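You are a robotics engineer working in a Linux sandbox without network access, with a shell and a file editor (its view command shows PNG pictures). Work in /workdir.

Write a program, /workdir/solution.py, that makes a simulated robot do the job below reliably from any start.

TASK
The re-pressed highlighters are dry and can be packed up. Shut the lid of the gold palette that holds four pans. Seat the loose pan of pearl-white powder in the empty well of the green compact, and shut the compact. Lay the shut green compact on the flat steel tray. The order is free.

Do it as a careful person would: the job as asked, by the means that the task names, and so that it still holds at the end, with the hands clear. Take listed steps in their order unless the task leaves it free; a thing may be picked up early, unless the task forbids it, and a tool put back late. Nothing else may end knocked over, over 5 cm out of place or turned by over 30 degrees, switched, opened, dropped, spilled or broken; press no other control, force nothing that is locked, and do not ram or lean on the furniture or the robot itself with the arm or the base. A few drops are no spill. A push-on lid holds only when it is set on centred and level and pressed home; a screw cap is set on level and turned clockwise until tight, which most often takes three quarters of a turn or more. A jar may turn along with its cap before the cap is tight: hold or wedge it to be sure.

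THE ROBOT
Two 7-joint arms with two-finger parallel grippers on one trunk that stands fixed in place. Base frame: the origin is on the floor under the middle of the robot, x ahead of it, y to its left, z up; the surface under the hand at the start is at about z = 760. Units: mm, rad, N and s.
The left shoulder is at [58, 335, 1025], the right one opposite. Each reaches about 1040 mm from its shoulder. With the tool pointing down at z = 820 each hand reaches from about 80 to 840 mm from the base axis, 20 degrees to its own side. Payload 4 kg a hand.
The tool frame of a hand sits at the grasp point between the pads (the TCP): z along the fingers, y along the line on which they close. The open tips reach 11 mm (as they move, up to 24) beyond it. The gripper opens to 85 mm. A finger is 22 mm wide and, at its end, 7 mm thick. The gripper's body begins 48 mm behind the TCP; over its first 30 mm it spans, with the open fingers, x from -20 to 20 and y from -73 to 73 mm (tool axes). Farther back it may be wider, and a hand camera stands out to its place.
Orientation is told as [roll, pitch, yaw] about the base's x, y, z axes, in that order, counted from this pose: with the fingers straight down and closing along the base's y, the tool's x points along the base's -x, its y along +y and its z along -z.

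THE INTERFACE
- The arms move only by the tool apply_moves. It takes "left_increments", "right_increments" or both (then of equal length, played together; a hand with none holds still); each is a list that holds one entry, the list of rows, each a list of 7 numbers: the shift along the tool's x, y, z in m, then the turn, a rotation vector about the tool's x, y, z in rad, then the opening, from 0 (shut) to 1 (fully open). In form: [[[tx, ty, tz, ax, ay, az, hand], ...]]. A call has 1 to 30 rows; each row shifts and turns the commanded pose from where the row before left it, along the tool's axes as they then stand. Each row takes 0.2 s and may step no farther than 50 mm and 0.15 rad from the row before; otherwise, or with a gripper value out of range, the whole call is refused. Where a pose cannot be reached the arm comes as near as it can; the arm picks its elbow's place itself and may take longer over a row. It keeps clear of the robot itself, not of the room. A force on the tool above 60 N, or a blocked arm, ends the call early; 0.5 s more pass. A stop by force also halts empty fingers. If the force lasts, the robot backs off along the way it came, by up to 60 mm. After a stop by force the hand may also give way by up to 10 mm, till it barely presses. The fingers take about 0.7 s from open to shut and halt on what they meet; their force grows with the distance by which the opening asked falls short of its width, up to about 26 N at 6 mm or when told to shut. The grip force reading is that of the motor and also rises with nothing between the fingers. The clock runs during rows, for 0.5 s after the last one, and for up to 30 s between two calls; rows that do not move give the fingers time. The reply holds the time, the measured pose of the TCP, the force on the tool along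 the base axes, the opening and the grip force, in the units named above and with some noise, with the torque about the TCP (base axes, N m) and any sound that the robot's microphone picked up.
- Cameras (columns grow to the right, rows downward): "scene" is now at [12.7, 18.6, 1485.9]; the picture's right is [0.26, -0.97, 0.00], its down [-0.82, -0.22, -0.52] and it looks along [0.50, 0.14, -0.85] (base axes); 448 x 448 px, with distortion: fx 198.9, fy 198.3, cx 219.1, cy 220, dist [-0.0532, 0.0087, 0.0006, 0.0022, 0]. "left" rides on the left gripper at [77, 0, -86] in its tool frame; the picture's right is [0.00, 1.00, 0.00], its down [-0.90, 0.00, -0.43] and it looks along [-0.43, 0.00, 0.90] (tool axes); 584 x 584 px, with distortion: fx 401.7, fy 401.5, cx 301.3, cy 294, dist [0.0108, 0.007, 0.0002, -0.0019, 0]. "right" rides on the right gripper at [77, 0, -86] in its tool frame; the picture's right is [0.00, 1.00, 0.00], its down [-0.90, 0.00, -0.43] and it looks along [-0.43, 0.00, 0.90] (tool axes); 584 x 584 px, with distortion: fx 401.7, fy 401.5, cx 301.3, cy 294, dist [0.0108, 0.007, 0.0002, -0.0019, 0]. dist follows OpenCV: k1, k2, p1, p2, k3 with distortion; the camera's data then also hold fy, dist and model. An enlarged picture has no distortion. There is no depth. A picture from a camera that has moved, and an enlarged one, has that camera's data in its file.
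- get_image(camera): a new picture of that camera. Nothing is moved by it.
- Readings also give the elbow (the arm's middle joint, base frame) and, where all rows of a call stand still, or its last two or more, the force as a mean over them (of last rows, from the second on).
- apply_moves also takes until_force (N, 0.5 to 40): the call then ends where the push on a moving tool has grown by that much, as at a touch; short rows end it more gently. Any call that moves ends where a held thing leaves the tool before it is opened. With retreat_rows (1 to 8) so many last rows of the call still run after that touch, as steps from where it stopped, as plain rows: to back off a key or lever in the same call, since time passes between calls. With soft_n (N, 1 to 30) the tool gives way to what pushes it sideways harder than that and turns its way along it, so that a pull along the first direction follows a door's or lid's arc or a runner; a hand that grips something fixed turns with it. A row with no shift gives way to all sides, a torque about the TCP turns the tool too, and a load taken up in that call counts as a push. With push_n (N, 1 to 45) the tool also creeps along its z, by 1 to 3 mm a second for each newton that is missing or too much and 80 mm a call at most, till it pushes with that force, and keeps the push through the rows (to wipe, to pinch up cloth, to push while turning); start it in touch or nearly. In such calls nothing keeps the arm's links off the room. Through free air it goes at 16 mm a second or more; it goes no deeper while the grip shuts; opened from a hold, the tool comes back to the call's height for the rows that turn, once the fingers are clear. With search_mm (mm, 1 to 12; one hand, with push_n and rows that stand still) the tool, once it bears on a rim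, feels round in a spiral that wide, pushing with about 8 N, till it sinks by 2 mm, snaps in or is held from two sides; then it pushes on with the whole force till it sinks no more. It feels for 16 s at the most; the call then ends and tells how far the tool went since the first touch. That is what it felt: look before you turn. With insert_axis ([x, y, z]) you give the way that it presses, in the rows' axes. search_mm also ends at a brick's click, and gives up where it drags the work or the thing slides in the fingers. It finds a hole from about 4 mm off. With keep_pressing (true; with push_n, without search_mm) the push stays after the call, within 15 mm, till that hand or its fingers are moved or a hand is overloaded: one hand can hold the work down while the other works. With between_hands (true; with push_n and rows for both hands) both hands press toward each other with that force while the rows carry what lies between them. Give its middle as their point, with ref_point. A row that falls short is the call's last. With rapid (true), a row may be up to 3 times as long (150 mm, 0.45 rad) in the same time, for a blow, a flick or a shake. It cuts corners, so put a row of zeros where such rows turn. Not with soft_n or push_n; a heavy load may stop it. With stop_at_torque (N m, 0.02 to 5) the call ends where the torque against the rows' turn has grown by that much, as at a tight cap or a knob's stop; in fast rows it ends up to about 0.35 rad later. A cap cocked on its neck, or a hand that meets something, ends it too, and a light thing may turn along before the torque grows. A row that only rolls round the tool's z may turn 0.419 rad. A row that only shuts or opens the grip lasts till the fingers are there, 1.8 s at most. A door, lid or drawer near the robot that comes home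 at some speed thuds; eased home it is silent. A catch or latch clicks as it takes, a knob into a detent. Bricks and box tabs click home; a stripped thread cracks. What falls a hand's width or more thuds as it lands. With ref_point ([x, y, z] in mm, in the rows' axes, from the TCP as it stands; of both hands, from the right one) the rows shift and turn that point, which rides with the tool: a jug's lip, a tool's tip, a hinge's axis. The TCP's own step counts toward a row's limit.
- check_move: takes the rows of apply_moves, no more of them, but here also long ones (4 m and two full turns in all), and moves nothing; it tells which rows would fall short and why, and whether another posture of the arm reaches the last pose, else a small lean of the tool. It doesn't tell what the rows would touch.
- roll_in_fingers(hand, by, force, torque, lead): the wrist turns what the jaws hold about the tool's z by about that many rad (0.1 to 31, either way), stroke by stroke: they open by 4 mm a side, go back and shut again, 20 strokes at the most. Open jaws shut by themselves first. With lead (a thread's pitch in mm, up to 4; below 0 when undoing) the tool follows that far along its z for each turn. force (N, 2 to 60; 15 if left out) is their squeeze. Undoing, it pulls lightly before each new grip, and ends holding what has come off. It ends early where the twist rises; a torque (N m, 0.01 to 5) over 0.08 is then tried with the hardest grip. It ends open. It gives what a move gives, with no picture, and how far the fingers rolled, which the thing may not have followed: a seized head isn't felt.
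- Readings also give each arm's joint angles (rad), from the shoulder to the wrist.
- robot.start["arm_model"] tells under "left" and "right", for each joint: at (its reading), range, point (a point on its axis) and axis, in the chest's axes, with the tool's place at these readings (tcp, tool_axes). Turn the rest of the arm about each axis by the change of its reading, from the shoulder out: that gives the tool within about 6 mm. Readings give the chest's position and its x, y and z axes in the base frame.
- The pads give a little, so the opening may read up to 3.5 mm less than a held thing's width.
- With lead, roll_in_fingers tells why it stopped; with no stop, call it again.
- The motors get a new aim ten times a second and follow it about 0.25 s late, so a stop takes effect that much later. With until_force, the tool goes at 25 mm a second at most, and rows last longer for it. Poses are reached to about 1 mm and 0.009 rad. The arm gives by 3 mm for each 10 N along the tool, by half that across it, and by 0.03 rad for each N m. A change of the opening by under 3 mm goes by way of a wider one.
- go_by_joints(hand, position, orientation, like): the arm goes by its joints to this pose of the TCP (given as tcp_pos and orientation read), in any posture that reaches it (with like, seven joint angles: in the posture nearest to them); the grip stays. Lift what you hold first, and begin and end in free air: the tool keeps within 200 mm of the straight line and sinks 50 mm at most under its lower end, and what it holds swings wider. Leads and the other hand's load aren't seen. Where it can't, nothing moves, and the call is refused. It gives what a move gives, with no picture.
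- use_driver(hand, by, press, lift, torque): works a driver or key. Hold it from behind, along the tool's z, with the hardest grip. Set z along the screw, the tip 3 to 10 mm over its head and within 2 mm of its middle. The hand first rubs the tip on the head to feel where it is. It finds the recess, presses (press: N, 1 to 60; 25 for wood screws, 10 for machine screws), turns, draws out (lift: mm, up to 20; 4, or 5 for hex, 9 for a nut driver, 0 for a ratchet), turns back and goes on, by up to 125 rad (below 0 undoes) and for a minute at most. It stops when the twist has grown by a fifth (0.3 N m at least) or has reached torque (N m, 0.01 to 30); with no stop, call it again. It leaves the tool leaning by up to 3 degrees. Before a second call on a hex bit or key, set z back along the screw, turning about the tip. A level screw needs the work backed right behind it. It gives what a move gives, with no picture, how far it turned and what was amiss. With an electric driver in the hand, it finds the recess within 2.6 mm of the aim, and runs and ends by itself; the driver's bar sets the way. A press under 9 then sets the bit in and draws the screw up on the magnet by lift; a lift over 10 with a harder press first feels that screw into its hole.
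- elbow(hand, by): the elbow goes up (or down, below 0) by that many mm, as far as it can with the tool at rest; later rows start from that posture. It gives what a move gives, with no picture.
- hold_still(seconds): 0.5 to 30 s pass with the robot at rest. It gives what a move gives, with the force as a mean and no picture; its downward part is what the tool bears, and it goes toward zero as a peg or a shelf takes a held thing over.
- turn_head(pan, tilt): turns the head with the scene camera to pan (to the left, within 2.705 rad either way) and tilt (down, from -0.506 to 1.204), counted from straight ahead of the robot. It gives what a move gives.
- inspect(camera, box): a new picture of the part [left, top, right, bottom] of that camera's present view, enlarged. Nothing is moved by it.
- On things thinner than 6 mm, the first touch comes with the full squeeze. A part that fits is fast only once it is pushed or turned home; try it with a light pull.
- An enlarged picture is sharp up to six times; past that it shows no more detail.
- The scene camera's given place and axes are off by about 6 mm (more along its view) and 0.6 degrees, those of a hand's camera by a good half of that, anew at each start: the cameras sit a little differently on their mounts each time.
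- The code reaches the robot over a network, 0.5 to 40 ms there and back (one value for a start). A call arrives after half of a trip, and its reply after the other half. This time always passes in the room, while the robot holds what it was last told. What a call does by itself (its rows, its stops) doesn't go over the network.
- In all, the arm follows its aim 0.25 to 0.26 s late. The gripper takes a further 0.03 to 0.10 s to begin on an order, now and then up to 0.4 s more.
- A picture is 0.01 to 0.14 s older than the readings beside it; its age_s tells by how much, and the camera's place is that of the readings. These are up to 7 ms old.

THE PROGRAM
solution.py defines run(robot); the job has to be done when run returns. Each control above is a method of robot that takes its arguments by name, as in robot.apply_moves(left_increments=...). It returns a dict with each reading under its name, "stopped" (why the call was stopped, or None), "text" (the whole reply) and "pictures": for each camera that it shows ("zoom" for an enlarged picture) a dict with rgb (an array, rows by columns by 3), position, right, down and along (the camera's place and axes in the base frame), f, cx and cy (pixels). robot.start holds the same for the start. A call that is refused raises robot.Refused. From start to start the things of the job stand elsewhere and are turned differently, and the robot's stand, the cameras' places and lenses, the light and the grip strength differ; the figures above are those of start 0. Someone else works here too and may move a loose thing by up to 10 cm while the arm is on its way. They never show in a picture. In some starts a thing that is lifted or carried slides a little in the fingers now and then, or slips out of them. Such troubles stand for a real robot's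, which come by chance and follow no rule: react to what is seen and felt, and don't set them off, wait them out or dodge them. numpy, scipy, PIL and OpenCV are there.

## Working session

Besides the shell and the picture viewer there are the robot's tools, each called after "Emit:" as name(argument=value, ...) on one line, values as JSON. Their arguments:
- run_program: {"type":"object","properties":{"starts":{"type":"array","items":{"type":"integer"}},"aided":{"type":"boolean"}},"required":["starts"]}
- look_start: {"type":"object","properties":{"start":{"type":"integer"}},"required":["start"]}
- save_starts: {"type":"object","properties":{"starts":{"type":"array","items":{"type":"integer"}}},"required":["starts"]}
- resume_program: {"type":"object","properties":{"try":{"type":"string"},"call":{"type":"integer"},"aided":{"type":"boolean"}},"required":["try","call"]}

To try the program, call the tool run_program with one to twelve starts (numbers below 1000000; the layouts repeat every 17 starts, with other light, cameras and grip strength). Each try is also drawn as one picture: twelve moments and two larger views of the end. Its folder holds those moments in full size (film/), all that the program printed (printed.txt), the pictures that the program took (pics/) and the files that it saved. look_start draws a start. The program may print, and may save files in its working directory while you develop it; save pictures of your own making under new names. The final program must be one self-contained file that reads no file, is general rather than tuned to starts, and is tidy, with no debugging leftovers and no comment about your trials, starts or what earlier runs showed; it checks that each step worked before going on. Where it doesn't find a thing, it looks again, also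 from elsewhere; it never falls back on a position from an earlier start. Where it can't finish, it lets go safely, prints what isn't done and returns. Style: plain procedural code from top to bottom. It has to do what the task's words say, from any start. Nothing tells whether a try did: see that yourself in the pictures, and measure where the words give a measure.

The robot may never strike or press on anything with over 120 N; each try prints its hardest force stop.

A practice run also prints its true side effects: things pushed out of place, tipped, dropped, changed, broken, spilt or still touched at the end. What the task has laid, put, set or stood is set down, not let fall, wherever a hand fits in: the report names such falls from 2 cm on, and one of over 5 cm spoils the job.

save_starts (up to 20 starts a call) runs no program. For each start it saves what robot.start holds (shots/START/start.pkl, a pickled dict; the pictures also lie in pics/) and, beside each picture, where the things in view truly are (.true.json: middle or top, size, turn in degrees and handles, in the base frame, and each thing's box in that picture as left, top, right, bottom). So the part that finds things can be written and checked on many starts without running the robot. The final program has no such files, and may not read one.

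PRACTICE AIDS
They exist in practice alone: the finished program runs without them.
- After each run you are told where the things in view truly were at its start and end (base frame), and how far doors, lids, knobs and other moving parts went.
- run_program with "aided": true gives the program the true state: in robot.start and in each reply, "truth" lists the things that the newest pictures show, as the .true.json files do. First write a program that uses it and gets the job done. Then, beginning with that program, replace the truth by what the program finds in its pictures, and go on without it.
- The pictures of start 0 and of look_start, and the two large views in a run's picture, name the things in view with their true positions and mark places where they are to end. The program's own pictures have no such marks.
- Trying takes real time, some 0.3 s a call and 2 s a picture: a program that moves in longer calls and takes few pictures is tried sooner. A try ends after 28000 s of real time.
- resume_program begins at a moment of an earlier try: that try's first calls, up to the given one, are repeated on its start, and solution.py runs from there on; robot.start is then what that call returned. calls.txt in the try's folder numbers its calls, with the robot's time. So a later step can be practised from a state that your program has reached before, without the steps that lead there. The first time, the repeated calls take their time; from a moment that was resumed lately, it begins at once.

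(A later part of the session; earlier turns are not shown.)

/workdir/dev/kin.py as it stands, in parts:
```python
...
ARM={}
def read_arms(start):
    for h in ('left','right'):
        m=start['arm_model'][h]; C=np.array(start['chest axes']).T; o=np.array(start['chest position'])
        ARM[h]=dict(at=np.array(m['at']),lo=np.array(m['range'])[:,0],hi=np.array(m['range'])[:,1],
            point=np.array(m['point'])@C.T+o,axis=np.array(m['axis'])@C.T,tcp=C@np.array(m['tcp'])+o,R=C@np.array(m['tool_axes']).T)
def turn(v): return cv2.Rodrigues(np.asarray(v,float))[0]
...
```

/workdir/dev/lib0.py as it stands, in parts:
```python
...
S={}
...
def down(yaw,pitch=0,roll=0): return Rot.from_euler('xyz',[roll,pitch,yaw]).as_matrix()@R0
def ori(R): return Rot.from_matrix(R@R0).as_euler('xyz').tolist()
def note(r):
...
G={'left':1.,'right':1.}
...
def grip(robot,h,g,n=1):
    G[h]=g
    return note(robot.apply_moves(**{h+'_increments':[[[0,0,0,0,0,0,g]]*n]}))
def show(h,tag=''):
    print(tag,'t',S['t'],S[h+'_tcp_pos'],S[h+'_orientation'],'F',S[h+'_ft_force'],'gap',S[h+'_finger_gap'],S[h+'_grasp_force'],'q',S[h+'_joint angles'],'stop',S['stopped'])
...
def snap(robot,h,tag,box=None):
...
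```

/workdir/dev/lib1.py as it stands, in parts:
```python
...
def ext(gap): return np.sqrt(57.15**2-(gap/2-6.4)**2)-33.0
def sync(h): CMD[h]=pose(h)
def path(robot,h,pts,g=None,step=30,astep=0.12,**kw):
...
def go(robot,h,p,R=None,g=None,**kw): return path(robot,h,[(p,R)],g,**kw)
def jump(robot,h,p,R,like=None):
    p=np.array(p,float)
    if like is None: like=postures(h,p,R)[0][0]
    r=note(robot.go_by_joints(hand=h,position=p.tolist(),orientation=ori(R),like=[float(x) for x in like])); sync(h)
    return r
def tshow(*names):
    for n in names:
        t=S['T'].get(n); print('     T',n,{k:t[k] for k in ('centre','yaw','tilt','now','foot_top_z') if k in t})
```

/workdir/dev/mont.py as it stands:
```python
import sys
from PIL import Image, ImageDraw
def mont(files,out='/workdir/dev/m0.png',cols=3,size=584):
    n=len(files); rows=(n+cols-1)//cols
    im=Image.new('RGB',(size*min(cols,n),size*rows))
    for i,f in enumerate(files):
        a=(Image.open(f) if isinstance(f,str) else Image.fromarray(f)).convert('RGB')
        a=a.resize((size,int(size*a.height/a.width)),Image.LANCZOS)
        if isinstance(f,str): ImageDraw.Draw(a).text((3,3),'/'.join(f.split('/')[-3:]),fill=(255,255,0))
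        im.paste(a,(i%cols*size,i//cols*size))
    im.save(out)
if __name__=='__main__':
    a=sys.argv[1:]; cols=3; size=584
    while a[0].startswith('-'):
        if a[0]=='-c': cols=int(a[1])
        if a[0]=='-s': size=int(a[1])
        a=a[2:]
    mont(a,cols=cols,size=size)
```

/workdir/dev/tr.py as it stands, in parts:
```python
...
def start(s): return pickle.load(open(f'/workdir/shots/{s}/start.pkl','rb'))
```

Emit:
run_program(starts=[2], aided=true)

```text
start 2: the program ran to its end; ended at 65 s after 50 calls; force stops 0; side effects: none; picture: runs/005_start2/film.png
truly, at the start (base frame, mm): palette lid middle [790.0, 13.0, 804.0], turned to 105.0 degrees (shut 0.0, open 180.0); pearl highlighter pan middle [506.0, -409.0, 762.0], turned -21.0 degrees; well of the compact top [568.0, -203.0, 763.0], turned 175.0 degrees; compact lid middle [565.0, -242.0, 792.0], turned to 110.1 degrees (shut 0.0, open 110.0); powder compact middle [568.0, -203.0, 764.0], turned 175.0 degrees; drying tray top [470.0, 193.0, 761.0], turned 126.0 degrees; drying tray middle [470.0, 193.0, 764.0], turned 126.0 degrees; peach highlighter pan middle [742.0, 54.0, 771.0], turned -87.0 degrees; copper highlighter pan middle [773.0, 56.0, 771.0], turned -87.0 degrees; highlighter palette middle [788.0, 57.0, 770.0], turned -87.0 degrees; lipstick cap middle [785.0, 185.0, 775.0], turned 86.0 degrees; pan tamper middle [800.0, -345.0, 789.0], turned -75.0 degrees
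truly, at the end (base frame, mm): palette lid middle [790.0, 13.0, 804.0], turned to 105.0 degrees (shut 0.0, open 180.0); pearl highlighter pan middle [573.0, -145.0, 765.0], turned -6.0 degrees; well of the compact top [573.0, -144.0, 763.0], turned 174.0 degrees; compact lid middle [570.0, -176.0, 795.0], turned to 94.2 degrees (shut 0.0, open 110.0); powder compact middle [573.0, -144.0, 764.0], turned 174.0 degrees; drying tray top [470.0, 193.0, 761.0], turned 126.0 degrees; paper towel middle [773.0, -205.0, 761.0], its own corners [[752.0, -127.0, 764.0], [697.0, -233.0, 760.0], [795.0, -283.0, 760.0], [849.0, -177.0, 761.0]], 100% lying open; pan tamper middle [800.0, -345.0, 789.0], turned -75.0 degrees; peach highlighter pan middle [742.0, 54.0, 771.0], turned -87.0 degrees; drying tray middle [470.0, 193.0, 764.0], turned 126.0 degrees; sticky note middle [500.0, 600.0, 760.0], its own corners [[462.0, 635.0, 760.0], [465.0, 562.0, 760.0], [538.0, 564.0, 760.0], [535.0, 638.0, 760.0]], 100% lying open; copper highlighter pan middle [773.0, 56.0, 771.0], turned -87.0 degrees; highlighter palette middle [788.0, 57.0, 770.0], turned -87.0 degrees; bronze highlighter pan middle [803.0, 58.0, 771.0], turned -87.0 degrees; cut gift card middle [898.0, -51.0, 766.0], turned 52.0 degrees; compact lid middle [930.0, -275.0, 771.0], turned to -0.0 degrees (shut 0.0, open 110.0)
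truly, parts that move: palette lid turns from 0 (shut) to 180 (open) degrees: 105 at the start, 105 to 105 on the way, 105 at the end; compact lid turns from 0 (shut) to 110 (open) degrees: 110.1 at the start, 94.2 to 110.1 on the way, 94.3 at the end; compact lid turns from 0 (shut) to 110 (open) degrees: 110.1 at the start, 110.1 to 110.2 on the way, 110.2 at the end; compact lid turns from 0 (shut) to 110 (open) degrees: -0 at the start, -0 to -0 on the way, -0 at the end; compact lid turns from 0 (shut) to 110 (open) degrees: 109.8 at the start, 109.8 to 109.8 on the way, 109.8 at the end; compact lid turns from 0 (shut) to 110 (open) degrees: 109.4 at the start, 109.4 to 109.4 on the way, 109.4 at the end; compact lid turns from 0 (shut) to 110 (open) degrees: 109.1 at the start, 109.1 to 109.1 on the way, 109.1 at the end; compact lid turns from 0 (shut) to 110 (open) degrees: 108.2 at the start, 108.2 to 108.2 on the way, 108.2 at the end
, 764.0], 'yaw': 175.0, 'tilt': 0, 'foot_top_z': [760.0, 768.0]}
arc 35 t 54.3 [570.0, -194.2, 816.0] [0.003, 0.002, -1.663] F [1.0, 1.7, 0.3] gap 20.2 0.0 q [0.206, 0.761, -0.087, 1.524, 0.079, 0.857, 1.159] stop None
     T compact lid {'centre': [571.0, -178.0, 794.0], 'now': 96.7}
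     T powder compact {'centre': [574.0, -146.0, 764.0], 'yaw': 175.0, 'tilt': 0, 'foot_top_z': [760.0, 768.0]}
pre t 55.7 [569.6, -192.6, 806.1] [0.001, 0.002, -1.663] F [0.3, 0.3, 0.6] gap 20.2 0.1 q [0.209, 0.777, -0.087, 1.531, 0.08, 0.834, 1.154] stop None
     T compact lid {'centre': [571.0, -177.0, 795.0], 'now': 95.2}
     T powder compact {'centre': [574.0, -145.0, 764.0], 'yaw': 175.0, 'tilt': 0, 'foot_top_z': [760.0, 768.0]}
press 2 t 57.5 [569.6, -192.6, 804.3] [0.003, 0.004, -1.663] F [-0.1, -0.3, 0.3] gap 20.2 0.5 q [0.208, 0.778, -0.087, 1.532, 0.08, 0.831, 1.154] stop stopped in row 6 (right hand): the force on the tool changed by as much as was asked; the commanded pose now lies on the row's line, as far along as the tool got
     T compact lid {'centre': [571.0, -177.0, 795.0], 'now': 95.2}
     T powder compact {'centre': [574.0, -145.0, 764.0], 'yaw': 175.0, 'tilt': 0, 'foot_top_z': [760.0, 768.0]}
press 5 t 59.7 [570.1, -191.7, 804.3] [0.001, 0.004, -1.663] F [0.4, -0.6, 1.3] gap 20.2 0.0 q [0.209, 0.78, -0.087, 1.529, 0.08, 0.833, 1.154] stop stopped in row 8 (right hand): the force on the tool changed by as much as was asked; the commanded pose now lies on the row's line, as far along as the tool got
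     T compact lid {'centre': [571.0, -176.0, 795.0], 'now': 94.2}
     T powder compact {'centre': [574.0, -145.0, 764.0], 'yaw': 175.0, 'tilt': 0, 'foot_top_z': [760.0, 768.0]}
press 10 t 63.0 [569.6, -192.9, 804.1] [0.001, 0.004, -1.663] F [-0.2, -0.9, 1.4] gap 20.2 0.2 q [0.206, 0.78, -0.089, 1.532, 0.082, 0.831, 1.154] stop stopped in row 14 (right hand): the force on the tool changed by as much as was asked; the commanded pose now lies on the row's line, as far along as the tool got
     T compact lid {'centre': [571.0, -176.0, 794.0], 'now': 94.3}
     T powder compact {'centre': [574.0, -144.0, 765.0], 'yaw': 175.0, 'tilt': 2, 'foot_top_z': [760.0, 770.0]}
     T compact lid {'centre': [570.0, -176.0, 795.0], 'now': 94.2}
     T powder compact {'centre': [573.0, -144.0, 764.0], 'yaw': 174.0, 'tilt': 0, 'foot_top_z': [760.0, 768.0]}
     T pearl highlighter pan {'centre': [573.0, -145.0, 765.0], 'yaw': -6.0, 'tilt': 0, 'foot_top_z': [763.0, 767.0]}
```

```bash
cd /workdir; cut -c1-150 runs/005_start2/printed.txt; ls runs/005_start2/pics/*.png | xargs -n1 basename | tr '\n' ' '
```

```text
park t 13.4 [399.7, 399.7, 999.9] [-0.002, 0.0, -1.002] F [1.2, -0.2, 0.4] gap 85.4 0.2 q [-0.168, 0.145, 0.045, 1.857, -0.009, 1.14, -1.923] stop Non
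over pan t 18.1 [506.0, -409.2, 900.1] [-0.004, -0.003, -1.936] F [-0.2, 0.1, -0.3] gap 85.3 0.0 q [-0.19, 0.496, -0.019, 1.705, 0.014, 0.944, 1.37] s
830 t 19.2 [504.4, -410.2, 829.7] [0.003, -0.002, -1.936] F [-0.1, 0.3, 1.1] gap 62.4 0.1 q [-0.195, 0.604, -0.024, 1.798, 0.023, 0.738, 1.365] stop N
790 t 20.2 [507.0, -408.7, 789.6] [0.004, -0.002, -1.934] F [0.5, -0.6, 0.3] gap 62.4 0.0 q [-0.192, 0.682, -0.024, 1.82, 0.028, 0.635, 1.358] stop No
touch t 23.3 [506.4, -408.2, 778.6] [0.003, 0.0, -1.935] F [0.5, -0.5, 0.2] gap 62.4 0.1 q [-0.192, 0.705, -0.024, 1.827, 0.03, 0.606, 1.354] stop sto
table 760.1113361991205
up t 24.0 [505.9, -409.8, 782.0] [0.0, 0.005, -1.942] F [1.1, -0.6, -0.6] gap 62.4 0.0 q [-0.204, 0.698, -0.031, 1.826, 0.024, 0.618, 1.36] stop None
grip t 25.8 [506.1, -409.3, 782.7] [0.002, 0.005, -1.941] F [0.2, 0.0, 0.0] gap 49.3 15.7 q [-0.201, 0.696, -0.03, 1.826, 0.026, 0.618, 1.36] stop Non
     T pearl highlighter pan {'centre': [506.0, -409.0, 762.0], 'yaw': -21.0, 'tilt': 0, 'foot_top_z': [760.0, 764.0]}
lift t 27.2 [505.4, -409.4, 799.6] [0.002, 0.005, -1.941] F [-0.3, 0.4, -0.1] gap 49.3 15.1 q [-0.204, 0.661, -0.033, 1.817, 0.026, 0.66, 1.358] stop 
     T pearl highlighter pan {'centre': [506.0, -409.0, 779.0], 'yaw': -21.0, 'tilt': 0, 'foot_top_z': [777.0, 781.0]}
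front t 35.3 [572.8, -162.8, 800.3] [0.003, 0.002, -1.663] F [-0.4, 1.3, -0.9] gap 49.3 14.8 q [0.265, 0.805, -0.08, 1.491, 0.077, 0.845, 1.107] stop 
     T pearl highlighter pan {'centre': [573.0, -163.0, 780.0], 'yaw': -5.0, 'tilt': 0, 'foot_top_z': [777.0, 782.0]}
over t 36.6 [567.1, -202.6, 800.5] [0.003, 0.004, -1.663] F [-0.3, 0.0, 0.1] gap 49.3 15.3 q [0.202, 0.775, -0.066, 1.555, 0.063, 0.808, 1.185] stop N
     T pearl highlighter pan {'centre': [567.0, -202.0, 780.0], 'yaw': -5.0, 'tilt': 0, 'foot_top_z': [778.0, 782.0]}
low t 37.8 [568.3, -202.9, 793.3] [0.003, 0.002, -1.663] F [-0.5, -0.3, -0.8] gap 49.3 15.6 q [0.202, 0.789, -0.066, 1.555, 0.065, 0.796, 1.185] stop 
down t 40.7 [568.7, -202.8, 789.4] [0.003, 0.002, -1.663] F [0.1, 0.5, 0.5] gap 49.3 15.2 q [0.202, 0.796, -0.066, 1.555, 0.066, 0.787, 1.183] stop st
     T pearl highlighter pan {'centre': [569.0, -203.0, 769.0], 'yaw': -5.0, 'tilt': 0, 'foot_top_z': [766.0, 771.0]}
open t 41.9 [568.7, -202.9, 789.4] [0.003, 0.002, -1.663] F [-1.0, 0.0, 0.2] gap 58.3 0.1 q [0.202, 0.796, -0.066, 1.557, 0.066, 0.787, 1.183] stop No
     T pearl highlighter pan {'centre': [569.0, -203.0, 765.0], 'yaw': -5.0, 'tilt': 0, 'foot_top_z': [763.0, 767.0]}
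     T powder compact {'centre': [568.0, -203.0, 764.0], 'yaw': 175.0, 'tilt': 0, 'foot_top_z': [760.0, 768.0]}
arc 125 t 47.2 [563.1, -255.3, 827.5] [0.003, 0.002, -1.663] F [-0.5, 0.5, -0.5] gap 20.2 0.1 q [0.089, 0.709, -0.089, 1.59, 0.077, 0.843, 1.272] stop
     T compact lid {'centre': [565.0, -234.0, 792.0], 'now': 109.8}
     T powder compact {'centre': [568.0, -195.0, 764.0], 'yaw': 175.0, 'tilt': 0, 'foot_top_z': [760.0, 768.0]}
arc 110 t 48.4 [564.8, -244.5, 833.3] [0.003, 0.002, -1.663] F [-0.7, 0.3, 0.4] gap 20.2 0.1 q [0.108, 0.705, -0.091, 1.573, 0.075, 0.864, 1.253] stop
     T compact lid {'centre': [566.0, -223.0, 793.0], 'now': 109.4}
     T powder compact {'centre': [570.0, -185.0, 764.0], 'yaw': 175.0, 'tilt': 0, 'foot_top_z': [760.0, 768.0]}
arc 95 t 49.6 [565.6, -233.0, 835.1] [0.003, 0.002, -1.662] F [0.1, 0.0, 0.7] gap 20.2 0.0 q [0.131, 0.707, -0.091, 1.559, 0.075, 0.874, 1.232] stop N
     T compact lid {'centre': [567.0, -212.0, 793.0], 'now': 109.1}
     T powder compact {'centre': [571.0, -174.0, 764.0], 'yaw': 175.0, 'tilt': 0, 'foot_top_z': [760.0, 768.0]}
arc 80 t 50.8 [566.9, -222.3, 835.0] [0.003, 0.002, -1.663] F [0.5, 0.5, 0.2] gap 20.2 0.1 q [0.152, 0.714, -0.091, 1.546, 0.075, 0.881, 1.211] stop N
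     T compact lid {'centre': [568.0, -201.0, 793.0], 'now': 108.2}
     T powder compact {'centre': [572.0, -164.0, 764.0], 'yaw': 175.0, 'tilt': 0, 'foot_top_z': [760.0, 768.0]}
arc 65 t 52.0 [566.9, -211.1, 831.7] [0.003, 0.002, -1.663] F [0.3, -0.3, 0.3] gap 20.2 0.1 q [0.173, 0.724, -0.089, 1.538, 0.077, 0.88, 1.19] stop No
     T compact lid {'centre': [569.0, -191.0, 793.0], 'now': 106.1}
     T powder compact {'centre': [573.0, -154.0, 764.0], 'yaw': 175.0, 'tilt': 0, 'foot_top_z': [760.0, 768.0]}
arc 50 t 53.1 [568.9, -201.8, 824.8] [0.003, 0.002, -1.662] F [0.0, 0.3, 0.0] gap 20.2 0.0 q [0.19, 0.742, -0.089, 1.529, 0.077, 0.871, 1.175] stop No
     T compact lid {'centre': [570.0, -183.0, 794.0], 'now': 101.7}
     T powder compact {'centre': [573.0, -149.0, 764.0], 'yaw': 175.0, 'tilt': 0, 'foot_top_z': [760.0, 768.0]}
arc 35 t 54.3 [570.0, -194.2, 816.0] [0.003, 0.002, -1.663] F [1.0, 1.7, 0.3] gap 20.2 0.0 q [0.206, 0.761, -0.087, 1.524, 0.079, 0.857, 1.159] stop N
     T compact lid {'centre': [571.0, -178.0, 794.0], 'now': 96.7}
     T powder compact {'centre': [574.0, -146.0, 764.0], 'yaw': 175.0, 'tilt': 0, 'foot_top_z': [760.0, 768.0]}
pre t 55.7 [569.6, -192.6, 806.1] [0.001, 0.002, -1.663] F [0.3, 0.3, 0.6] gap 20.2 0.1 q [0.209, 0.777, -0.087, 1.531, 0.08, 0.834, 1.154] stop None
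     T compact lid {'centre': [571.0, -177.0, 795.0], 'now': 95.2}
     T powder compact {'centre': [574.0, -145.0, 764.0], 'yaw': 175.0, 'tilt': 0, 'foot_top_z': [760.0, 768.0]}
press 2 t 57.5 [569.6, -192.6, 804.3] [0.003, 0.004, -1.663] F [-0.1, -0.3, 0.3] gap 20.2 0.5 q [0.208, 0.778, -0.087, 1.532, 0.08, 0.831, 1.154] stop
     T compact lid {'centre': [571.0, -177.0, 795.0], 'now': 95.2}
     T powder compact {'centre': [574.0, -145.0, 764.0], 'yaw': 175.0, 'tilt': 0, 'foot_top_z': [760.0, 768.0]}
press 5 t 59.7 [570.1, -191.7, 804.3] [0.001, 0.004, -1.663] F [0.4, -0.6, 1.3] gap 20.2 0.0 q [0.209, 0.78, -0.087, 1.529, 0.08, 0.833, 1.154] stop s
     T compact lid {'centre': [571.0, -176.0, 795.0], 'now': 94.2}
     T powder compact {'centre': [574.0, -145.0, 764.0], 'yaw': 175.0, 'tilt': 0, 'foot_top_z': [760.0, 768.0]}
press 10 t 63.0 [569.6, -192.9, 804.1] [0.001, 0.004, -1.663] F [-0.2, -0.9, 1.4] gap 20.2 0.2 q [0.206, 0.78, -0.089, 1.532, 0.082, 0.831, 1.154] sto
     T compact lid {'centre': [571.0, -176.0, 794.0], 'now': 94.3}
     T powder compact {'centre': [574.0, -144.0, 765.0], 'yaw': 175.0, 'tilt': 2, 'foot_top_z': [760.0, 770.0]}
     T compact lid {'centre': [570.0, -176.0, 795.0], 'now': 94.2}
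     T powder compact {'centre': [573.0, -144.0, 764.0], 'yaw': 174.0, 'tilt': 0, 'foot_top_z': [760.0, 768.0]}
     T pearl highlighter pan {'centre': [573.0, -145.0, 765.0], 'yaw': -6.0, 'tilt': 0, 'foot_top_z': [763.0, 767.0]}
000_left.png 000_right.png 000_scene.png 006_right.png 007_zoom.png 013_zoom.png 015_zoom.png 019_zoom.png 021_zoom.png 023_zoom.png 026_zoom.png 029_zoom.png 034_right.png 036_right.png 038_right.png 040_right.png 042_right.png 045_right.png 047_right.png 049_right.png 051_right.png 054_right.png 056_right.png 058_zoom.png 
```

```bash
cd /workdir; sed -n 26,32p runs/005_start2/calls.txt; cd runs/005_start2/pics; python3 ../../../dev/mont.py 013_zoom.png 019_zoom.png 021_zoom.png 023_zoom.png 026_zoom.png 029_zoom.png
```

```text
26 45.7 s apply_moves
27 47.2 s apply_moves
28 47.2 s get_image
29 48.4 s apply_moves
30 48.4 s get_image
31 49.6 s apply_moves
32 49.6 s get_image
```

View /workdir/dev/m0.png

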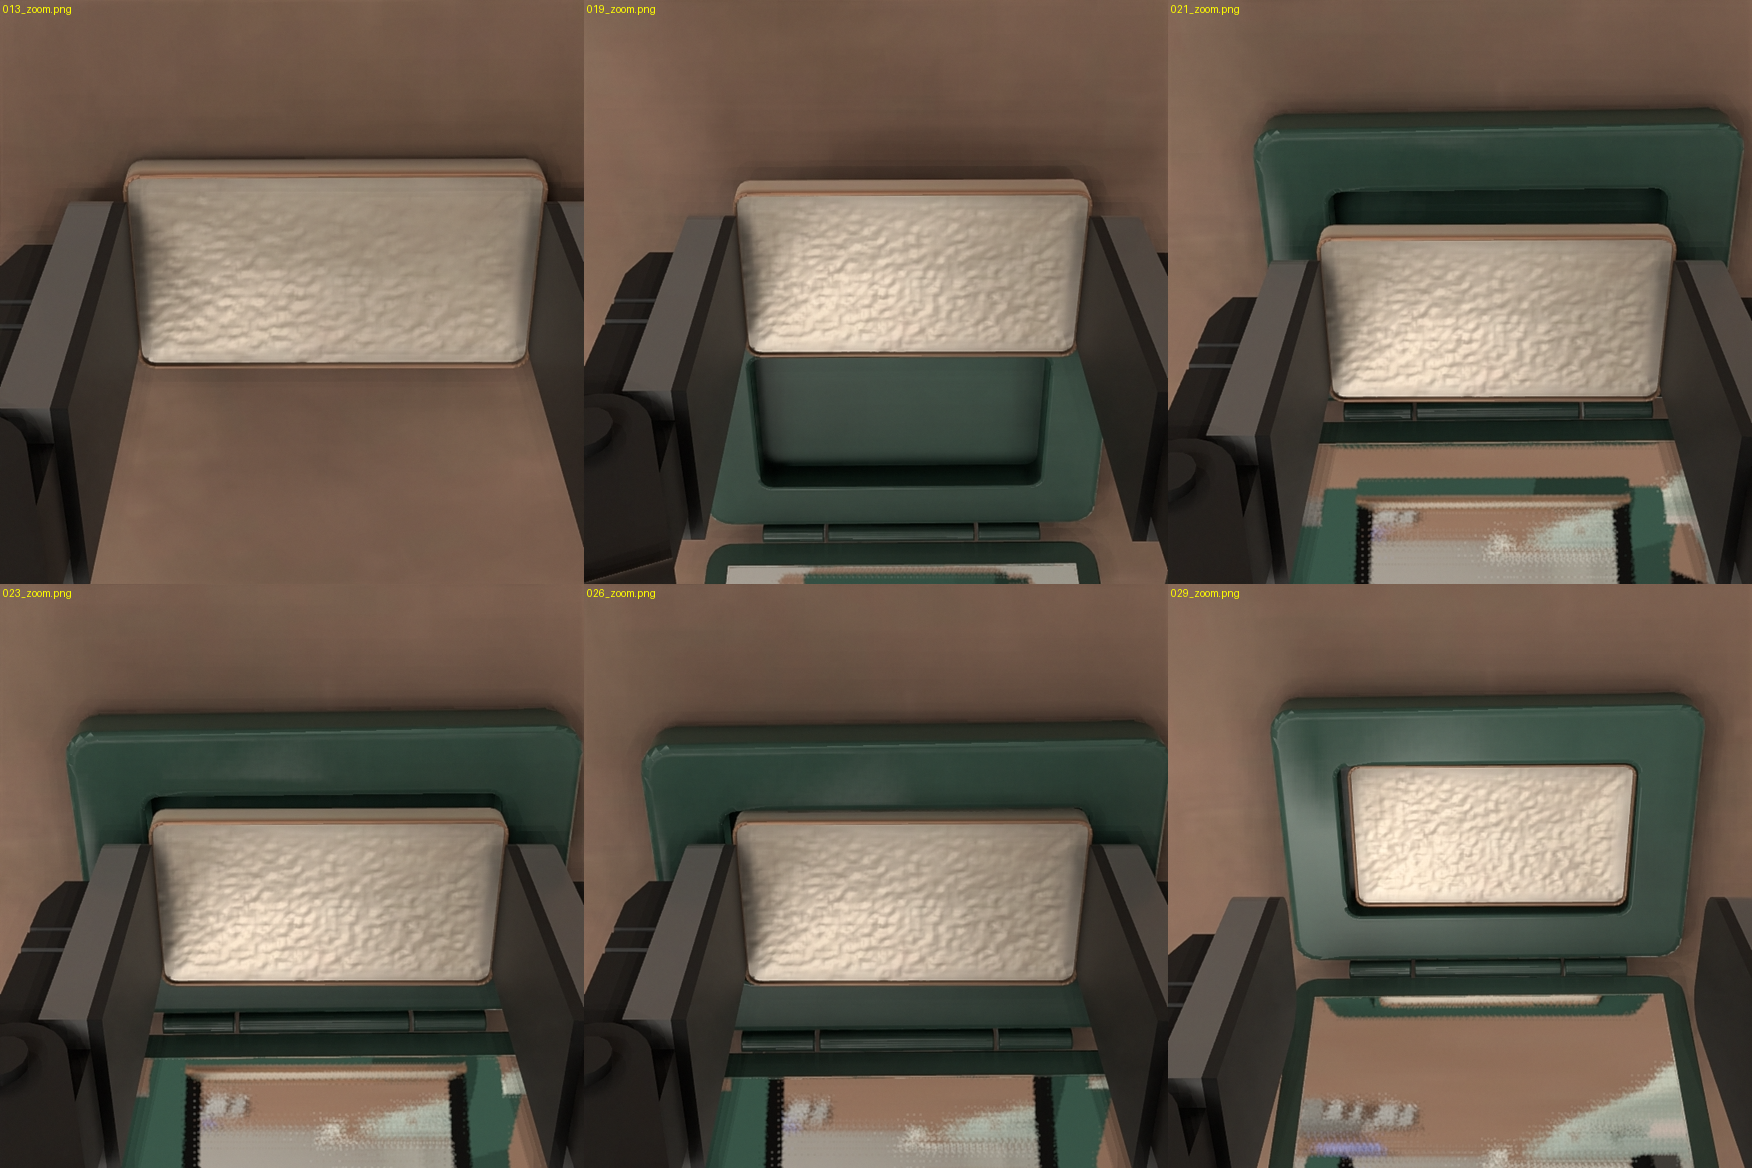

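```bash
cd /workdir; sed -n 19,26p runs/005_start2/calls.txt; cat > dev/e3.py <<'E'
def run(robot):
    import pickle
    note(robot.start); print(robot.start.keys()); h='right'; sync('left'); sync('right'); G[h]=58/85.3
    if 'arm_model' in robot.start: read_arms(robot.start)
    snap(robot,h,'x'); T=S['T']
    c=np.array([568.,-203,764]); cy=np.radians(175+90); u=np.array([np.cos(cy),np.sin(cy),0]); up=np.array([0,0,1.]); w=np.cross(up,u)
    hinge=np.array([c[0],c[1],768])+u*26.5
    def lidpose(th,lean,r):
        # th lid angle; lean: top of the tool toward the front
        d=-u*np.cos(th)+up*np.sin(th); n=u*np.sin(th)+up*np.cos(th)
        R=turn(-w*lean)@down(cy)
        return hinge+d*r+n*2.6-R[:,2]*(ext(72)-9),R
    th=np.radians(110)
    p,R=lidpose(th,-0.35,44)
    path(robot,h,[([c[0],c[1],860],None),(p-R[:,2]*50,R)],85.3); show(h,'pre'); snap(robot,h,'pre')
    go(robot,h,p,R,step=10); show(h,'at'); snap(robot,h,'at')
    grip(robot,h,66/85.3,2); show(h,'grip'); snap(robot,h,'grip'); tshow('compact lid','powder compact')
    for a in (10,20,30,40,50):
        a=np.radians(a); p,R=lidpose(th-a,-0.35+a,44); go(robot,h,p,R,astep=0.06); show(h,'turn'); snap(robot,h,'turn'); tshow('compact lid','powder compact')
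    grip(robot,h,1,2); go(robot,h,p-R[:,2]*45,R); snap(robot,h,'let go'); tshow('compact lid','powder compact')
    go(robot,h,[c[0],c[1],850],down(cy),20)
    def arc(th,r): return hinge+r*(-u*np.cos(th)+up*np.sin(th))+up*(ext(20)+6)+u*11
    for th in (70,55,40,25,12):
        go(robot,h,arc(np.radians(th),46),step=3); show(h,'arc %d'%th); snap(robot,h,'arc'); tshow('compact lid','powder compact')
    p=hinge-u*36+up*ext(20)
    go(robot,h,p+up*10,step=3); show(h,'pre'); snap(robot,h,'arc'); tshow('compact lid','powder compact')
    for z in (8,7,6,5,4,3,2):
        r=go(robot,h,p+up*z,step=0.5); show(h,'press %g'%z); snap(robot,h,'arc'); tshow('compact lid','powder compact')
    print(r['text'])
    go(robot,h,[c[0],c[1],840],None,85); snap(robot,h,'shut',[170,160,430,420]); tshow('compact lid','powder compact','pearl highlighter pan')
    go(robot,h,[500,-300,950])
    h='left'; pv=np.array([789.,24,773]); ax=np.array([1,0.052,0]); f=np.array([-0.052,1,0])
    R=turn([0,-0.55,0])@down(np.pi+0.052)
    if ARM: jump(robot,h,pv+f*30+up*120-ax*20,R)
    else: note(robot.go_by_joints(hand=h,position=(pv+f*30+up*120-ax*20).tolist(),orientation=ori(R),like=[0.4,1.1,0,1,0.4,0.6,-0.6])); sync(h)
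    show(h,'pal'); snap(robot,h,'pal'); snap(robot,h,'palz',[140,100,460,420])
    def parc(th,r): return pv-ax*15+r*(f*np.cos(th)+up*np.sin(th))-R[:,2]*24+up*6
    path(robot,h,[(parc(np.radians(130),56)+up*50,R),(parc(np.radians(130),56),R)],0,step=15)
    for th in (115,100,85,70,55,40,25,15,11,9,7,6,5,4):
        go(robot,h,parc(np.radians(th),56),step=3); show(h,'arc %d'%th); snap(robot,h,'arc'); tshow('palette lid','highlighter palette')
    go(robot,h,pv+f*30+up*120-ax*20,None,85); snap(robot,h,'palz',[140,100,460,420]); tshow('palette lid','highlighter palette')
E
cat dev/lib0.py dev/kin.py dev/lib1.py dev/e3.py > solution.py
```

```text
19 37.8 s inspect
20 40.7 s apply_moves
21 40.7 s inspect
22 41.9 s apply_moves
23 43.2 s apply_moves
24 43.2 s inspect
25 44.2 s apply_moves
26 45.7 s apply_moves
```

Emit:
resume_program(try="005_start2", call=23, aided=true)

```text
start 2: the program ran to its end; ended at 105 s after 84 calls; force stops 0; side effects: none; picture: runs/006_start2/film.png
truly, at the start (base frame, mm): palette lid middle [790.0, 13.0, 804.0], turned to 105.0 degrees (shut 0.0, open 180.0); pearl highlighter pan middle [506.0, -409.0, 762.0], turned -21.0 degrees; well of the compact top [568.0, -203.0, 763.0], turned 175.0 degrees; compact lid middle [565.0, -242.0, 792.0], turned to 110.1 degrees (shut 0.0, open 110.0); powder compact middle [568.0, -203.0, 764.0], turned 175.0 degrees; drying tray top [470.0, 193.0, 761.0], turned 126.0 degrees; drying tray middle [470.0, 193.0, 764.0], turned 126.0 degrees; peach highlighter pan middle [742.0, 54.0, 771.0], turned -87.0 degrees; copper highlighter pan middle [773.0, 56.0, 771.0], turned -87.0 degrees; highlighter palette middle [788.0, 57.0, 770.0], turned -87.0 degrees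; lipstick cap middle [785.0, 185.0, 775.0], turned 86.0 degrees; pan tamper middle [800.0, -345.0, 789.0], turned -75.0 degrees
truly, at the end (base frame, mm): palette lid middle [787.0, 58.0, 776.0], turned to -0.0 degrees (shut 0.0, open 180.0); well of the compact top [568.0, -199.0, 763.0], turned 175.0 degrees; compact lid middle [568.0, -199.0, 771.0], turned to -0.0 degrees (shut 0.0, open 110.0); powder compact middle [568.0, -199.0, 764.0], turned 175.0 degrees; drying tray top [470.0, 193.0, 761.0], turned 126.0 degrees; highlighter palette middle [787.0, 58.0, 770.0], turned -87.0 degrees; ribbed hand towel middle [798.0, 100.0, 763.0], its own corners [[655.0, 273.0, 763.0], [665.0, -76.0, 763.0], [924.0, -88.0, 763.0], [920.0, 283.0, 763.0]], 100% lying open; small glass bowl middle [895.0, 99.0, 781.0], turned -90.0 degrees; lipstick cap middle [785.0, 185.0, 775.0], turned 86.0 degrees; lipstick middle [819.0, 182.0, 775.0], turned 86.0 degrees; pigment pot lid middle [878.0, 160.0, 781.0], turned -90.0 degrees; small pigment pot middle [878.0, 160.0, 774.0], turned -90.0 degrees; silicone applicator brush middle [792.0, 219.0, 769.0], turned 0.0 degrees; cut gift card middle [898.0, -51.0, 766.0], turned 52.0 degrees; makeup spatula middle [786.0, 235.0, 767.0], turned -1.0 degrees; paper towel middle [773.0, -205.0, 761.0], its own corners [[752.0, -127.0, 764.0], [697.0, -233.0, 760.0], [795.0, -283.0, 760.0], [849.0, -177.0, 761.0]], 100% lying open
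truly, parts that move: palette lid turns from 0 (shut) to 180 (open) degrees: 105 at the start, -0 to 105 on the way, -0 at the end; compact lid turns from 0 (shut) to 110 (open) degrees: 110.1 at the start, -0 to 110.1 on the way, -0 at the end; compact lid turns from 0 (shut) to 110 (open) degrees: 110.1 at the start, 110.1 to 110.2 on the way, 110.2 at the end; compact lid turns from 0 (shut) to 110 (open) degrees: -0 at the start, -0 to -0 on the way, -0 at the end; compact lid turns from 0 (shut) to 110 (open) degrees: 110.3 at the start, 101.7 to 110.3 on the way, 101.7 at the end; compact lid turns from 0 (shut) to 110 (open) degrees: 101.7 at the start, 54.3 to 101.7 on the way, 54.3 at the end; compact lid turns from 0 (shut) to 110 (open) degrees: 71.5 at the start, 71.5 to 71.5 on the way, 71.5 at the end; compact lid turns from 0 (shut) to 110 (open) degrees: 41.8 at the start, -0 to 41.8 on the way, -0 at the end
55, -3.079] F [0.5, 0.1, 0.1] gap 0.2 17.6 q [0.464, 0.953, 0.052, 1.274, 0.443, 0.443, -0.855] stop None
     T palette lid {'centre': [787.0, 57.0, 781.0], 'now': 8.5}
     T highlighter palette {'centre': [787.0, 57.0, 770.0], 'yaw': -87.0, 'tilt': 0, 'foot_top_z': [765.0, 776.0]}
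   SOUND ['heard: click'] ['heard']
arc 11 t 99.7 [759.0, 76.6, 809.2] [0.035, 0.555, -3.079] F [-0.3, -0.5, 0.6] gap 0.2 17.8 q [0.466, 0.96, 0.056, 1.276, 0.443, 0.436, -0.859] stop None
     T palette lid {'centre': [787.0, 57.0, 776.0], 'now': -0.0}
     T highlighter palette {'centre': [787.0, 57.0, 770.0], 'yaw': -87.0, 'tilt': 0, 'foot_top_z': [765.0, 776.0]}
arc 9 t 100.5 [758.8, 77.8, 806.8] [0.035, 0.553, -3.079] F [-0.3, -0.1, 0.4] gap 0.2 17.8 q [0.466, 0.962, 0.058, 1.279, 0.443, 0.431, -0.859] stop None
     T palette lid {'centre': [787.0, 57.0, 776.0], 'now': -0.0}
     T highlighter palette {'centre': [787.0, 57.0, 770.0], 'yaw': -87.0, 'tilt': 0, 'foot_top_z': [765.0, 776.0]}
arc 7 t 101.3 [758.9, 78.0, 805.9] [0.035, 0.555, -3.079] F [-0.1, 0.6, -0.6] gap 0.2 18.0 q [0.466, 0.963, 0.058, 1.279, 0.445, 0.428, -0.86] stop None
     T palette lid {'centre': [787.0, 57.0, 776.0], 'now': -0.0}
     T highlighter palette {'centre': [787.0, 57.0, 770.0], 'yaw': -87.0, 'tilt': 0, 'foot_top_z': [765.0, 776.0]}
arc 6 t 102.2 [758.9, 78.0, 804.8] [0.035, 0.555, -3.079] F [0.1, 0.0, -0.3] gap 0.2 17.8 q [0.468, 0.965, 0.059, 1.281, 0.445, 0.426, -0.862] stop None
     T palette lid {'centre': [787.0, 57.0, 776.0], 'now': -0.0}
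     T highlighter palette {'centre': [787.0, 57.0, 770.0], 'yaw': -87.0, 'tilt': 0, 'foot_top_z': [765.0, 776.0]}
arc 5 t 103.0 [759.0, 77.9, 804.4] [0.035, 0.555, -3.079] F [-0.2, -0.1, 1.7] gap 0.2 18.2 q [0.468, 0.965, 0.061, 1.281, 0.445, 0.422, -0.862] stop None
     T palette lid {'centre': [787.0, 57.0, 776.0], 'now': -0.0}
     T highlighter palette {'centre': [788.0, 57.0, 770.0], 'yaw': -87.0, 'tilt': 1, 'foot_top_z': [764.0, 776.0]}
arc 4 t 103.8 [758.7, 77.9, 804.0] [0.035, 0.555, -3.079] F [0.4, 0.1, 2.6] gap 0.2 12.0 q [0.468, 0.967, 0.061, 1.281, 0.445, 0.422, -0.862] stop None
     T palette lid {'centre': [787.0, 57.0, 776.0], 'now': -0.0}
     T highlighter palette {'centre': [787.0, 57.0, 770.0], 'yaw': -87.0, 'tilt': 1, 'foot_top_z': [764.0, 776.0]}
     T palette lid {'centre': [787.0, 58.0, 776.0], 'now': -0.0}
     T highlighter palette {'centre': [787.0, 58.0, 770.0], 'yaw': -87.0, 'tilt': 0, 'foot_top_z': [765.0, 776.0]}
```

```bash
cd /workdir; cat > dev/cmp.sh <<'E'
sed -E "s/ q \[[^]]*\]//; s/'centre': //g; s/, 'foot_top_z'//g" $1 | cut -c1-${2:-170}
E
sh dev/cmp.sh runs/006*/printed.txt | paste -sd'\n' | awk '/^     T/{sub(/^     T [a-z ]*/,""); printf " | %s",$0; next}{printf "\n%s",$0}' | cut -c1-260
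```

```text
dict_keys(['stopped', 'text', 't', 'left_tcp_pos', 'left_orientation', 'left_ft_force', 'left_ft_torque', 'left_finger_gap', 'left_grasp_force', 'left_joint angles', 'lef
pre t 45.6 [564.0, -266.7, 861.3] [0.0, 0.348, -1.656] F [-0.2, 0.8, -0.5] gap 85.1 0.0 stop None
at t 47.9 [564.0, -249.8, 813.3] [0.0, 0.348, -1.656] F [0.4, 0.3, -0.8] gap 85.1 0.0 stop None
grip t 49.6 [565.0, -249.9, 814.7] [0.002, 0.351, -1.658] F [0.2, -0.3, 3.1] gap 71.8 20.8 stop None | {[566.0, -241.0, 792.0], 'now': 110.3} | {[569.0, -203.0, 764.0], 'yaw': 176.0, 'tilt': 0: [760.0, 768.0]}
turn t 50.8 [565.3, -241.6, 817.4] [0.002, 0.176, -1.66] F [0.1, -1.4, 0.9] gap 71.8 21.4 stop None | {[566.0, -237.0, 794.0], 'now': 101.7} | {[568.0, -202.0, 764.0], 'yaw': 176.0, 'tilt': 0: [760.0, 768.0]}
turn t 52.0 [565.8, -232.6, 819.3] [0.0, 0.004, -1.66] F [-1.5, -0.5, 2.2] gap 71.8 20.8 stop None | {[566.0, -232.0, 795.0], 'now': 91.7} | {[568.0, -201.0, 764.0], 'yaw': 175.0, 'tilt': 0: [760.0, 768.0]}
turn t 53.1 [566.4, -223.3, 819.0] [0.002, -0.171, -1.658] F [-1.4, -0.8, 3.0] gap 71.8 21.2 stop None | {[566.0, -227.0, 795.0], 'now': 81.7} | {[568.0, -201.0, 764.0], 'yaw': 176.0, 'tilt': 0: [760.0, 768.0]}
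turn t 54.3 [566.8, -213.7, 817.5] [0.003, -0.347, -1.654] F [-0.3, -0.5, 1.3] gap 71.8 21.4 stop None | {[566.0, -221.0, 794.0], 'now': 71.5} | {[568.0, -200.0, 764.0], 'yaw': 176.0, 'tilt': 0: [760.0, 768.0]}
turn t 55.5 [567.7, -206.5, 814.6] [0.003, -0.52, -1.658] F [-0.6, -0.5, 2.7] gap 71.8 21.0 stop None | {[567.0, -218.0, 793.0], 'now': 61.6} | {[568.0, -202.0, 764.0], 'yaw': 175.0, 'tilt': 0: [760.0, 768.0]} | {[567.0, -218.0, 793.0], 'now': 61.5} | {[568.0,
arc 70 t 61.5 [566.7, -224.6, 841.7] [-0.004, 0.005, -1.656] F [-1.2, 0.1, 0.8] gap 19.8 0.1 stop None | {[567.0, -218.0, 793.0], 'now': 61.5} | {[568.0, -201.0, 764.0], 'yaw': 176.0, 'tilt': 0: [760.0, 768.0]}
arc 55 t 63.1 [566.8, -214.1, 835.1] [-0.004, 0.005, -1.656] F [-0.4, 0.0, -0.5] gap 19.8 0.1 stop None | {[567.0, -214.0, 791.0], 'now': 54.3} | {[568.0, -201.0, 764.0], 'yaw': 175.0, 'tilt': 0: [760.0, 768.0]}
arc 40 t 64.6 [568.2, -205.4, 827.6] [-0.003, 0.005, -1.655] F [-0.1, 0.6, -0.2] gap 19.8 0.0 stop None | {[568.0, -208.0, 788.0], 'now': 41.8} | {[568.0, -200.0, 764.0], 'yaw': 175.0, 'tilt': 0: [760.0, 768.0]}
arc 25 t 66.2 [568.2, -199.1, 817.5] [-0.004, 0.005, -1.656] F [0.0, 0.0, 0.2] gap 19.8 0.1 stop None | {[568.0, -203.0, 783.0], 'now': 27.1} | {[569.0, -199.0, 764.0], 'yaw': 175.0, 'tilt': 0: [760.0, 768.0]}
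arc 12 t 67.6 [568.7, -195.0, 808.2] [-0.004, 0.005, -1.656] F [0.3, 1.0, -0.2] gap 19.8 0.0 stop None | {[568.0, -201.0, 777.0], 'now': 14.5} | {[569.0, -199.0, 764.0], 'yaw': 175.0, 'tilt': 0: [760.0, 768.0]}
pre t 68.6 [568.6, -194.0, 802.1] [-0.004, 0.005, -1.656] F [-0.2, -0.7, 0.1] gap 19.8 0.1 stop None | {[568.0, -200.0, 774.0], 'now': 6.4} | {[569.0, -199.0, 764.0], 'yaw': 175.0, 'tilt': 0: [760.0, 768.0]}
   SOUND ['heard: click'] ['heard']
press 8 t 69.9 [568.5, -194.0, 800.8] [-0.004, 0.005, -1.656] F [0.6, 0.0, -1.3] gap 19.8 0.1 stop None | {[569.0, -199.0, 771.0], 'now': 0.1} | {[569.0, -199.0, 764.0], 'yaw': 175.0, 'tilt': 0: [760.0, 768.0]}
press 7 t 70.9 [568.8, -193.7, 799.6] [-0.004, 0.005, -1.656] F [0.0, -0.6, 0.0] gap 19.8 0.0 stop None | {[569.0, -199.0, 771.0], 'now': 0.1} | {[569.0, -199.0, 764.0], 'yaw': 175.0, 'tilt': 0: [760.0, 768.0]}
press 6 t 71.9 [568.7, -193.6, 798.5] [-0.004, 0.005, -1.656] F [-0.1, 0.1, 0.4] gap 19.8 0.3 stop None | {[569.0, -199.0, 771.0], 'now': 0.1} | {[569.0, -199.0, 764.0], 'yaw': 175.0, 'tilt': 0: [760.0, 768.0]}
press 5 t 72.9 [568.0, -193.0, 797.3] [-0.004, 0.005, -1.656] F [0.1, 0.1, 0.3] gap 19.8 0.1 stop None | {[569.0, -199.0, 771.0], 'now': -0.0} | {[569.0, -199.0, 764.0], 'yaw': 175.0, 'tilt': 0: [760.0, 768.0]}
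press 4 t 74.7 [567.7, -192.9, 797.0] [-0.002, 0.005, -1.656] F [0.7, -0.5, 1.6] gap 19.8 0.1 stop None | {[568.0, -199.0, 771.0], 'now': -0.0} | {[568.0, -199.0, 764.0], 'yaw': 175.0, 'tilt': 0: [760.0, 768.0]}
press 3 t 75.7 [567.7, -192.9, 796.9] [-0.002, 0.003, -1.656] F [-1.3, -0.8, 6.4] gap 19.8 0.5 stop None | {[568.0, -199.0, 771.0], 'now': -0.0} | {[568.0, -199.0, 764.0], 'yaw': 175.0, 'tilt': 0: [760.0, 768.0]}
press 2 t 76.6 [567.7, -192.8, 796.9] [-0.002, 0.005, -1.656] F [-0.9, -1.2, 6.0] gap 19.8 0.4 stop None | {[568.0, -199.0, 771.0], 'now': -0.0} | {[568.0, -199.0, 764.0], 'yaw': 175.0, 'tilt': 0: [760.0, 768.0]}
t: 76.6
left_tcp_pos: [399.7, 399.6, 999.8]
left_orientation: [-0.002, 0.0, -1.003]
left_ft_force: [-0.8, 0.6, -0.6]
left_ft_torque: [0.01, 0.0, 0.01]
left_finger_gap: 85.4
left_grasp_force: 0.0
left_joint angles: [-0.168, 0.147, 0.045, 1.857, -0.009, 1.14, -1.923]
left_elbow: [117.9, 346.7, 1438.4]
right_tcp_pos: [567.7, -192.8, 796.9]
right_orientation: [-0.002, 0.005, -1.656]
right_ft_force: [-0.9, -1.2, 6.0]
right_ft_torque: [-0.07, -0.01, 0.01]
right_finger_gap: 19.8
right_grasp_force: 0.4
right_joint angles: [0.258, 0.785, 0.0, 1.543, -0.007, 0.813, 1.232]
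right_elbow: [348.0, -259.7, 1319.7]
right joints allow a turn about the tool's z of: [5.061, -2.618]
chest position: [0.1, -0.1, 1024.5]
chest axes: [[1.0, 0.0, 0.0001], [0.0, 1.0, 0.0], [-0.0001, 0.0, 1.0]]
head pan, tilt: [-0.086, 0.974] | {[568.0, -199.0, 771.0], 'now': -0.0} | {[568.0, -199.0, 764.0], 'yaw': 175.0, 'tilt': 0: [760.0, 768.0]} | {[568.0, -199.0, 765.0], 'yaw': -5.0, 'tilt': 0: [763.0, 767.0]}
pal t 83.5 [767.7, 52.8, 893.0] [0.026, 0.546, -3.086] F [0.4, 0.2, 0.0] gap 85.4 0.1 stop None
arc 115 t 87.5 [762.9, -1.3, 850.5] [0.037, 0.555, -3.079] F [-0.8, 0.8, 0.4] gap 0.2 17.6 stop None | {[789.0, 19.0, 806.0], 'now': 96.8} | {[787.0, 57.0, 770.0], 'yaw': -87.0, 'tilt': 0: [765.0, 776.0]}
arc 100 t 89.1 [761.7, 13.4, 854.7] [0.037, 0.555, -3.079] F [-0.1, -0.1, 0.3] gap 0.2 17.9 stop None | {[789.0, 26.0, 806.0], 'now': 84.0} | {[787.0, 57.0, 770.0], 'yaw': -87.0, 'tilt': 0: [765.0, 776.0]}
arc 85 t 90.8 [761.8, 27.2, 856.1] [0.037, 0.555, -3.079] F [-1.0, 0.4, 0.2] gap 0.2 18.2 stop None | {[789.0, 32.0, 805.0], 'now': 72.8} | {[787.0, 57.0, 770.0], 'yaw': -87.0, 'tilt': 0: [765.0, 776.0]}
arc 70 t 92.4 [760.9, 41.2, 851.9] [0.037, 0.555, -3.079] F [-0.1, 0.0, 0.7] gap 0.2 17.7 stop None | {[788.0, 38.0, 803.0], 'now': 60.5} | {[787.0, 57.0, 770.0], 'yaw': -87.0, 'tilt': 0: [765.0, 776.0]}
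arc 55 t 94.0 [760.0, 54.5, 845.5] [0.037, 0.555, -3.079] F [0.2, 0.0, 0.1] gap 0.2 18.0 stop None | {[788.0, 45.0, 799.0], 'now': 47.2} | {[787.0, 57.0, 770.0], 'yaw': -87.0, 'tilt': 0: [765.0, 776.0]}
arc 40 t 95.6 [759.7, 65.5, 835.2] [0.037, 0.555, -3.079] F [0.3, 0.2, -1.3] gap 0.2 17.6 stop None | {[788.0, 51.0, 793.0], 'now': 32.2} | {[787.0, 57.0, 770.0], 'yaw': -87.0, 'tilt': 0: [765.0, 776.0]}
arc 25 t 97.3 [759.5, 73.9, 822.0] [0.035, 0.555, -3.079] F [0.7, -0.6, 0.5] gap 0.2 17.9 stop None | {[787.0, 55.0, 786.0], 'now': 17.4} | {[787.0, 57.0, 770.0], 'yaw': -87.0, 'tilt': 0: [765.0, 776.0]}
arc 15 t 98.7 [758.9, 76.7, 813.3] [0.035, 0.555, -3.079] F [0.5, 0.1, 0.1] gap 0.2 17.6 stop None | {[787.0, 57.0, 781.0], 'now': 8.5} | {[787.0, 57.0, 770.0], 'yaw': -87.0, 'tilt': 0: [765.0, 776.0]}
   SOUND ['heard: click'] ['heard']
arc 11 t 99.7 [759.0, 76.6, 809.2] [0.035, 0.555, -3.079] F [-0.3, -0.5, 0.6] gap 0.2 17.8 stop None | {[787.0, 57.0, 776.0], 'now': -0.0} | {[787.0, 57.0, 770.0], 'yaw': -87.0, 'tilt': 0: [765.0, 776.0]}
arc 9 t 100.5 [758.8, 77.8, 806.8] [0.035, 0.553, -3.079] F [-0.3, -0.1, 0.4] gap 0.2 17.8 stop None | {[787.0, 57.0, 776.0], 'now': -0.0} | {[787.0, 57.0, 770.0], 'yaw': -87.0, 'tilt': 0: [765.0, 776.0]}
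arc 7 t 101.3 [758.9, 78.0, 805.9] [0.035, 0.555, -3.079] F [-0.1, 0.6, -0.6] gap 0.2 18.0 stop None | {[787.0, 57.0, 776.0], 'now': -0.0} | {[787.0, 57.0, 770.0], 'yaw': -87.0, 'tilt': 0: [765.0, 776.0]}
arc 6 t 102.2 [758.9, 78.0, 804.8] [0.035, 0.555, -3.079] F [0.1, 0.0, -0.3] gap 0.2 17.8 stop None | {[787.0, 57.0, 776.0], 'now': -0.0} | {[787.0, 57.0, 770.0], 'yaw': -87.0, 'tilt': 0: [765.0, 776.0]}
arc 5 t 103.0 [759.0, 77.9, 804.4] [0.035, 0.555, -3.079] F [-0.2, -0.1, 1.7] gap 0.2 18.2 stop None | {[787.0, 57.0, 776.0], 'now': -0.0} | {[788.0, 57.0, 770.0], 'yaw': -87.0, 'tilt': 1: [764.0, 776.0]}
arc 4 t 103.8 [758.7, 77.9, 804.0] [0.035, 0.555, -3.079] F [0.4, 0.1, 2.6] gap 0.2 12.0 stop None | {[787.0, 57.0, 776.0], 'now': -0.0} | {[787.0, 57.0, 770.0], 'yaw': -87.0, 'tilt': 1: [764.0, 776.0]} | {[787.0, 58.0, 776.0], 'now': -0.0} | {[787.0, 58.0, 77
```

```bash
cd /workdir/runs/006_start2; python3 -c "
import pickle,sys
sys.path.insert(0,'/workdir/dev')
from mont import mont
P=pickle.load(open('pics.pkl','rb'))
print([(i,p['tag']) for i,p in enumerate(P)])
sel=[p['rgb'] for p in P if p['tag'] in ('at','let go','shut','pal','palz')]
mont(sel)
"
```

```text
[(0, 'x'), (1, 'pre'), (2, 'at'), (3, 'grip'), (4, 'turn'), (5, 'turn'), (6, 'turn'), (7, 'turn'), (8, 'turn'), (9, 'let go'), (10, 'arc'), (11, 'arc'), (12, 'arc'), (13, 'arc'), (14, 'arc'), (15, 'arc'), (16, 'arc'), (17, 'arc'), (18, 'arc'), (19, 'arc'), (20, 'arc'), (21, 'arc'), (22, 'arc'), (23, 'shut'), (24, 'pal'), (25, 'palz'), (26, 'arc'), (27, 'arc'), (28, 'arc'), (29, 'arc'), (30, 'arc'), (31, 'arc'), (32, 'arc'), (33, 'arc'), (34, 'arc'), (35, 'arc'), (36, 'arc'), (37, 'arc'), (38, 'arc'), (39, 'arc'), (40, 'palz')]
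```

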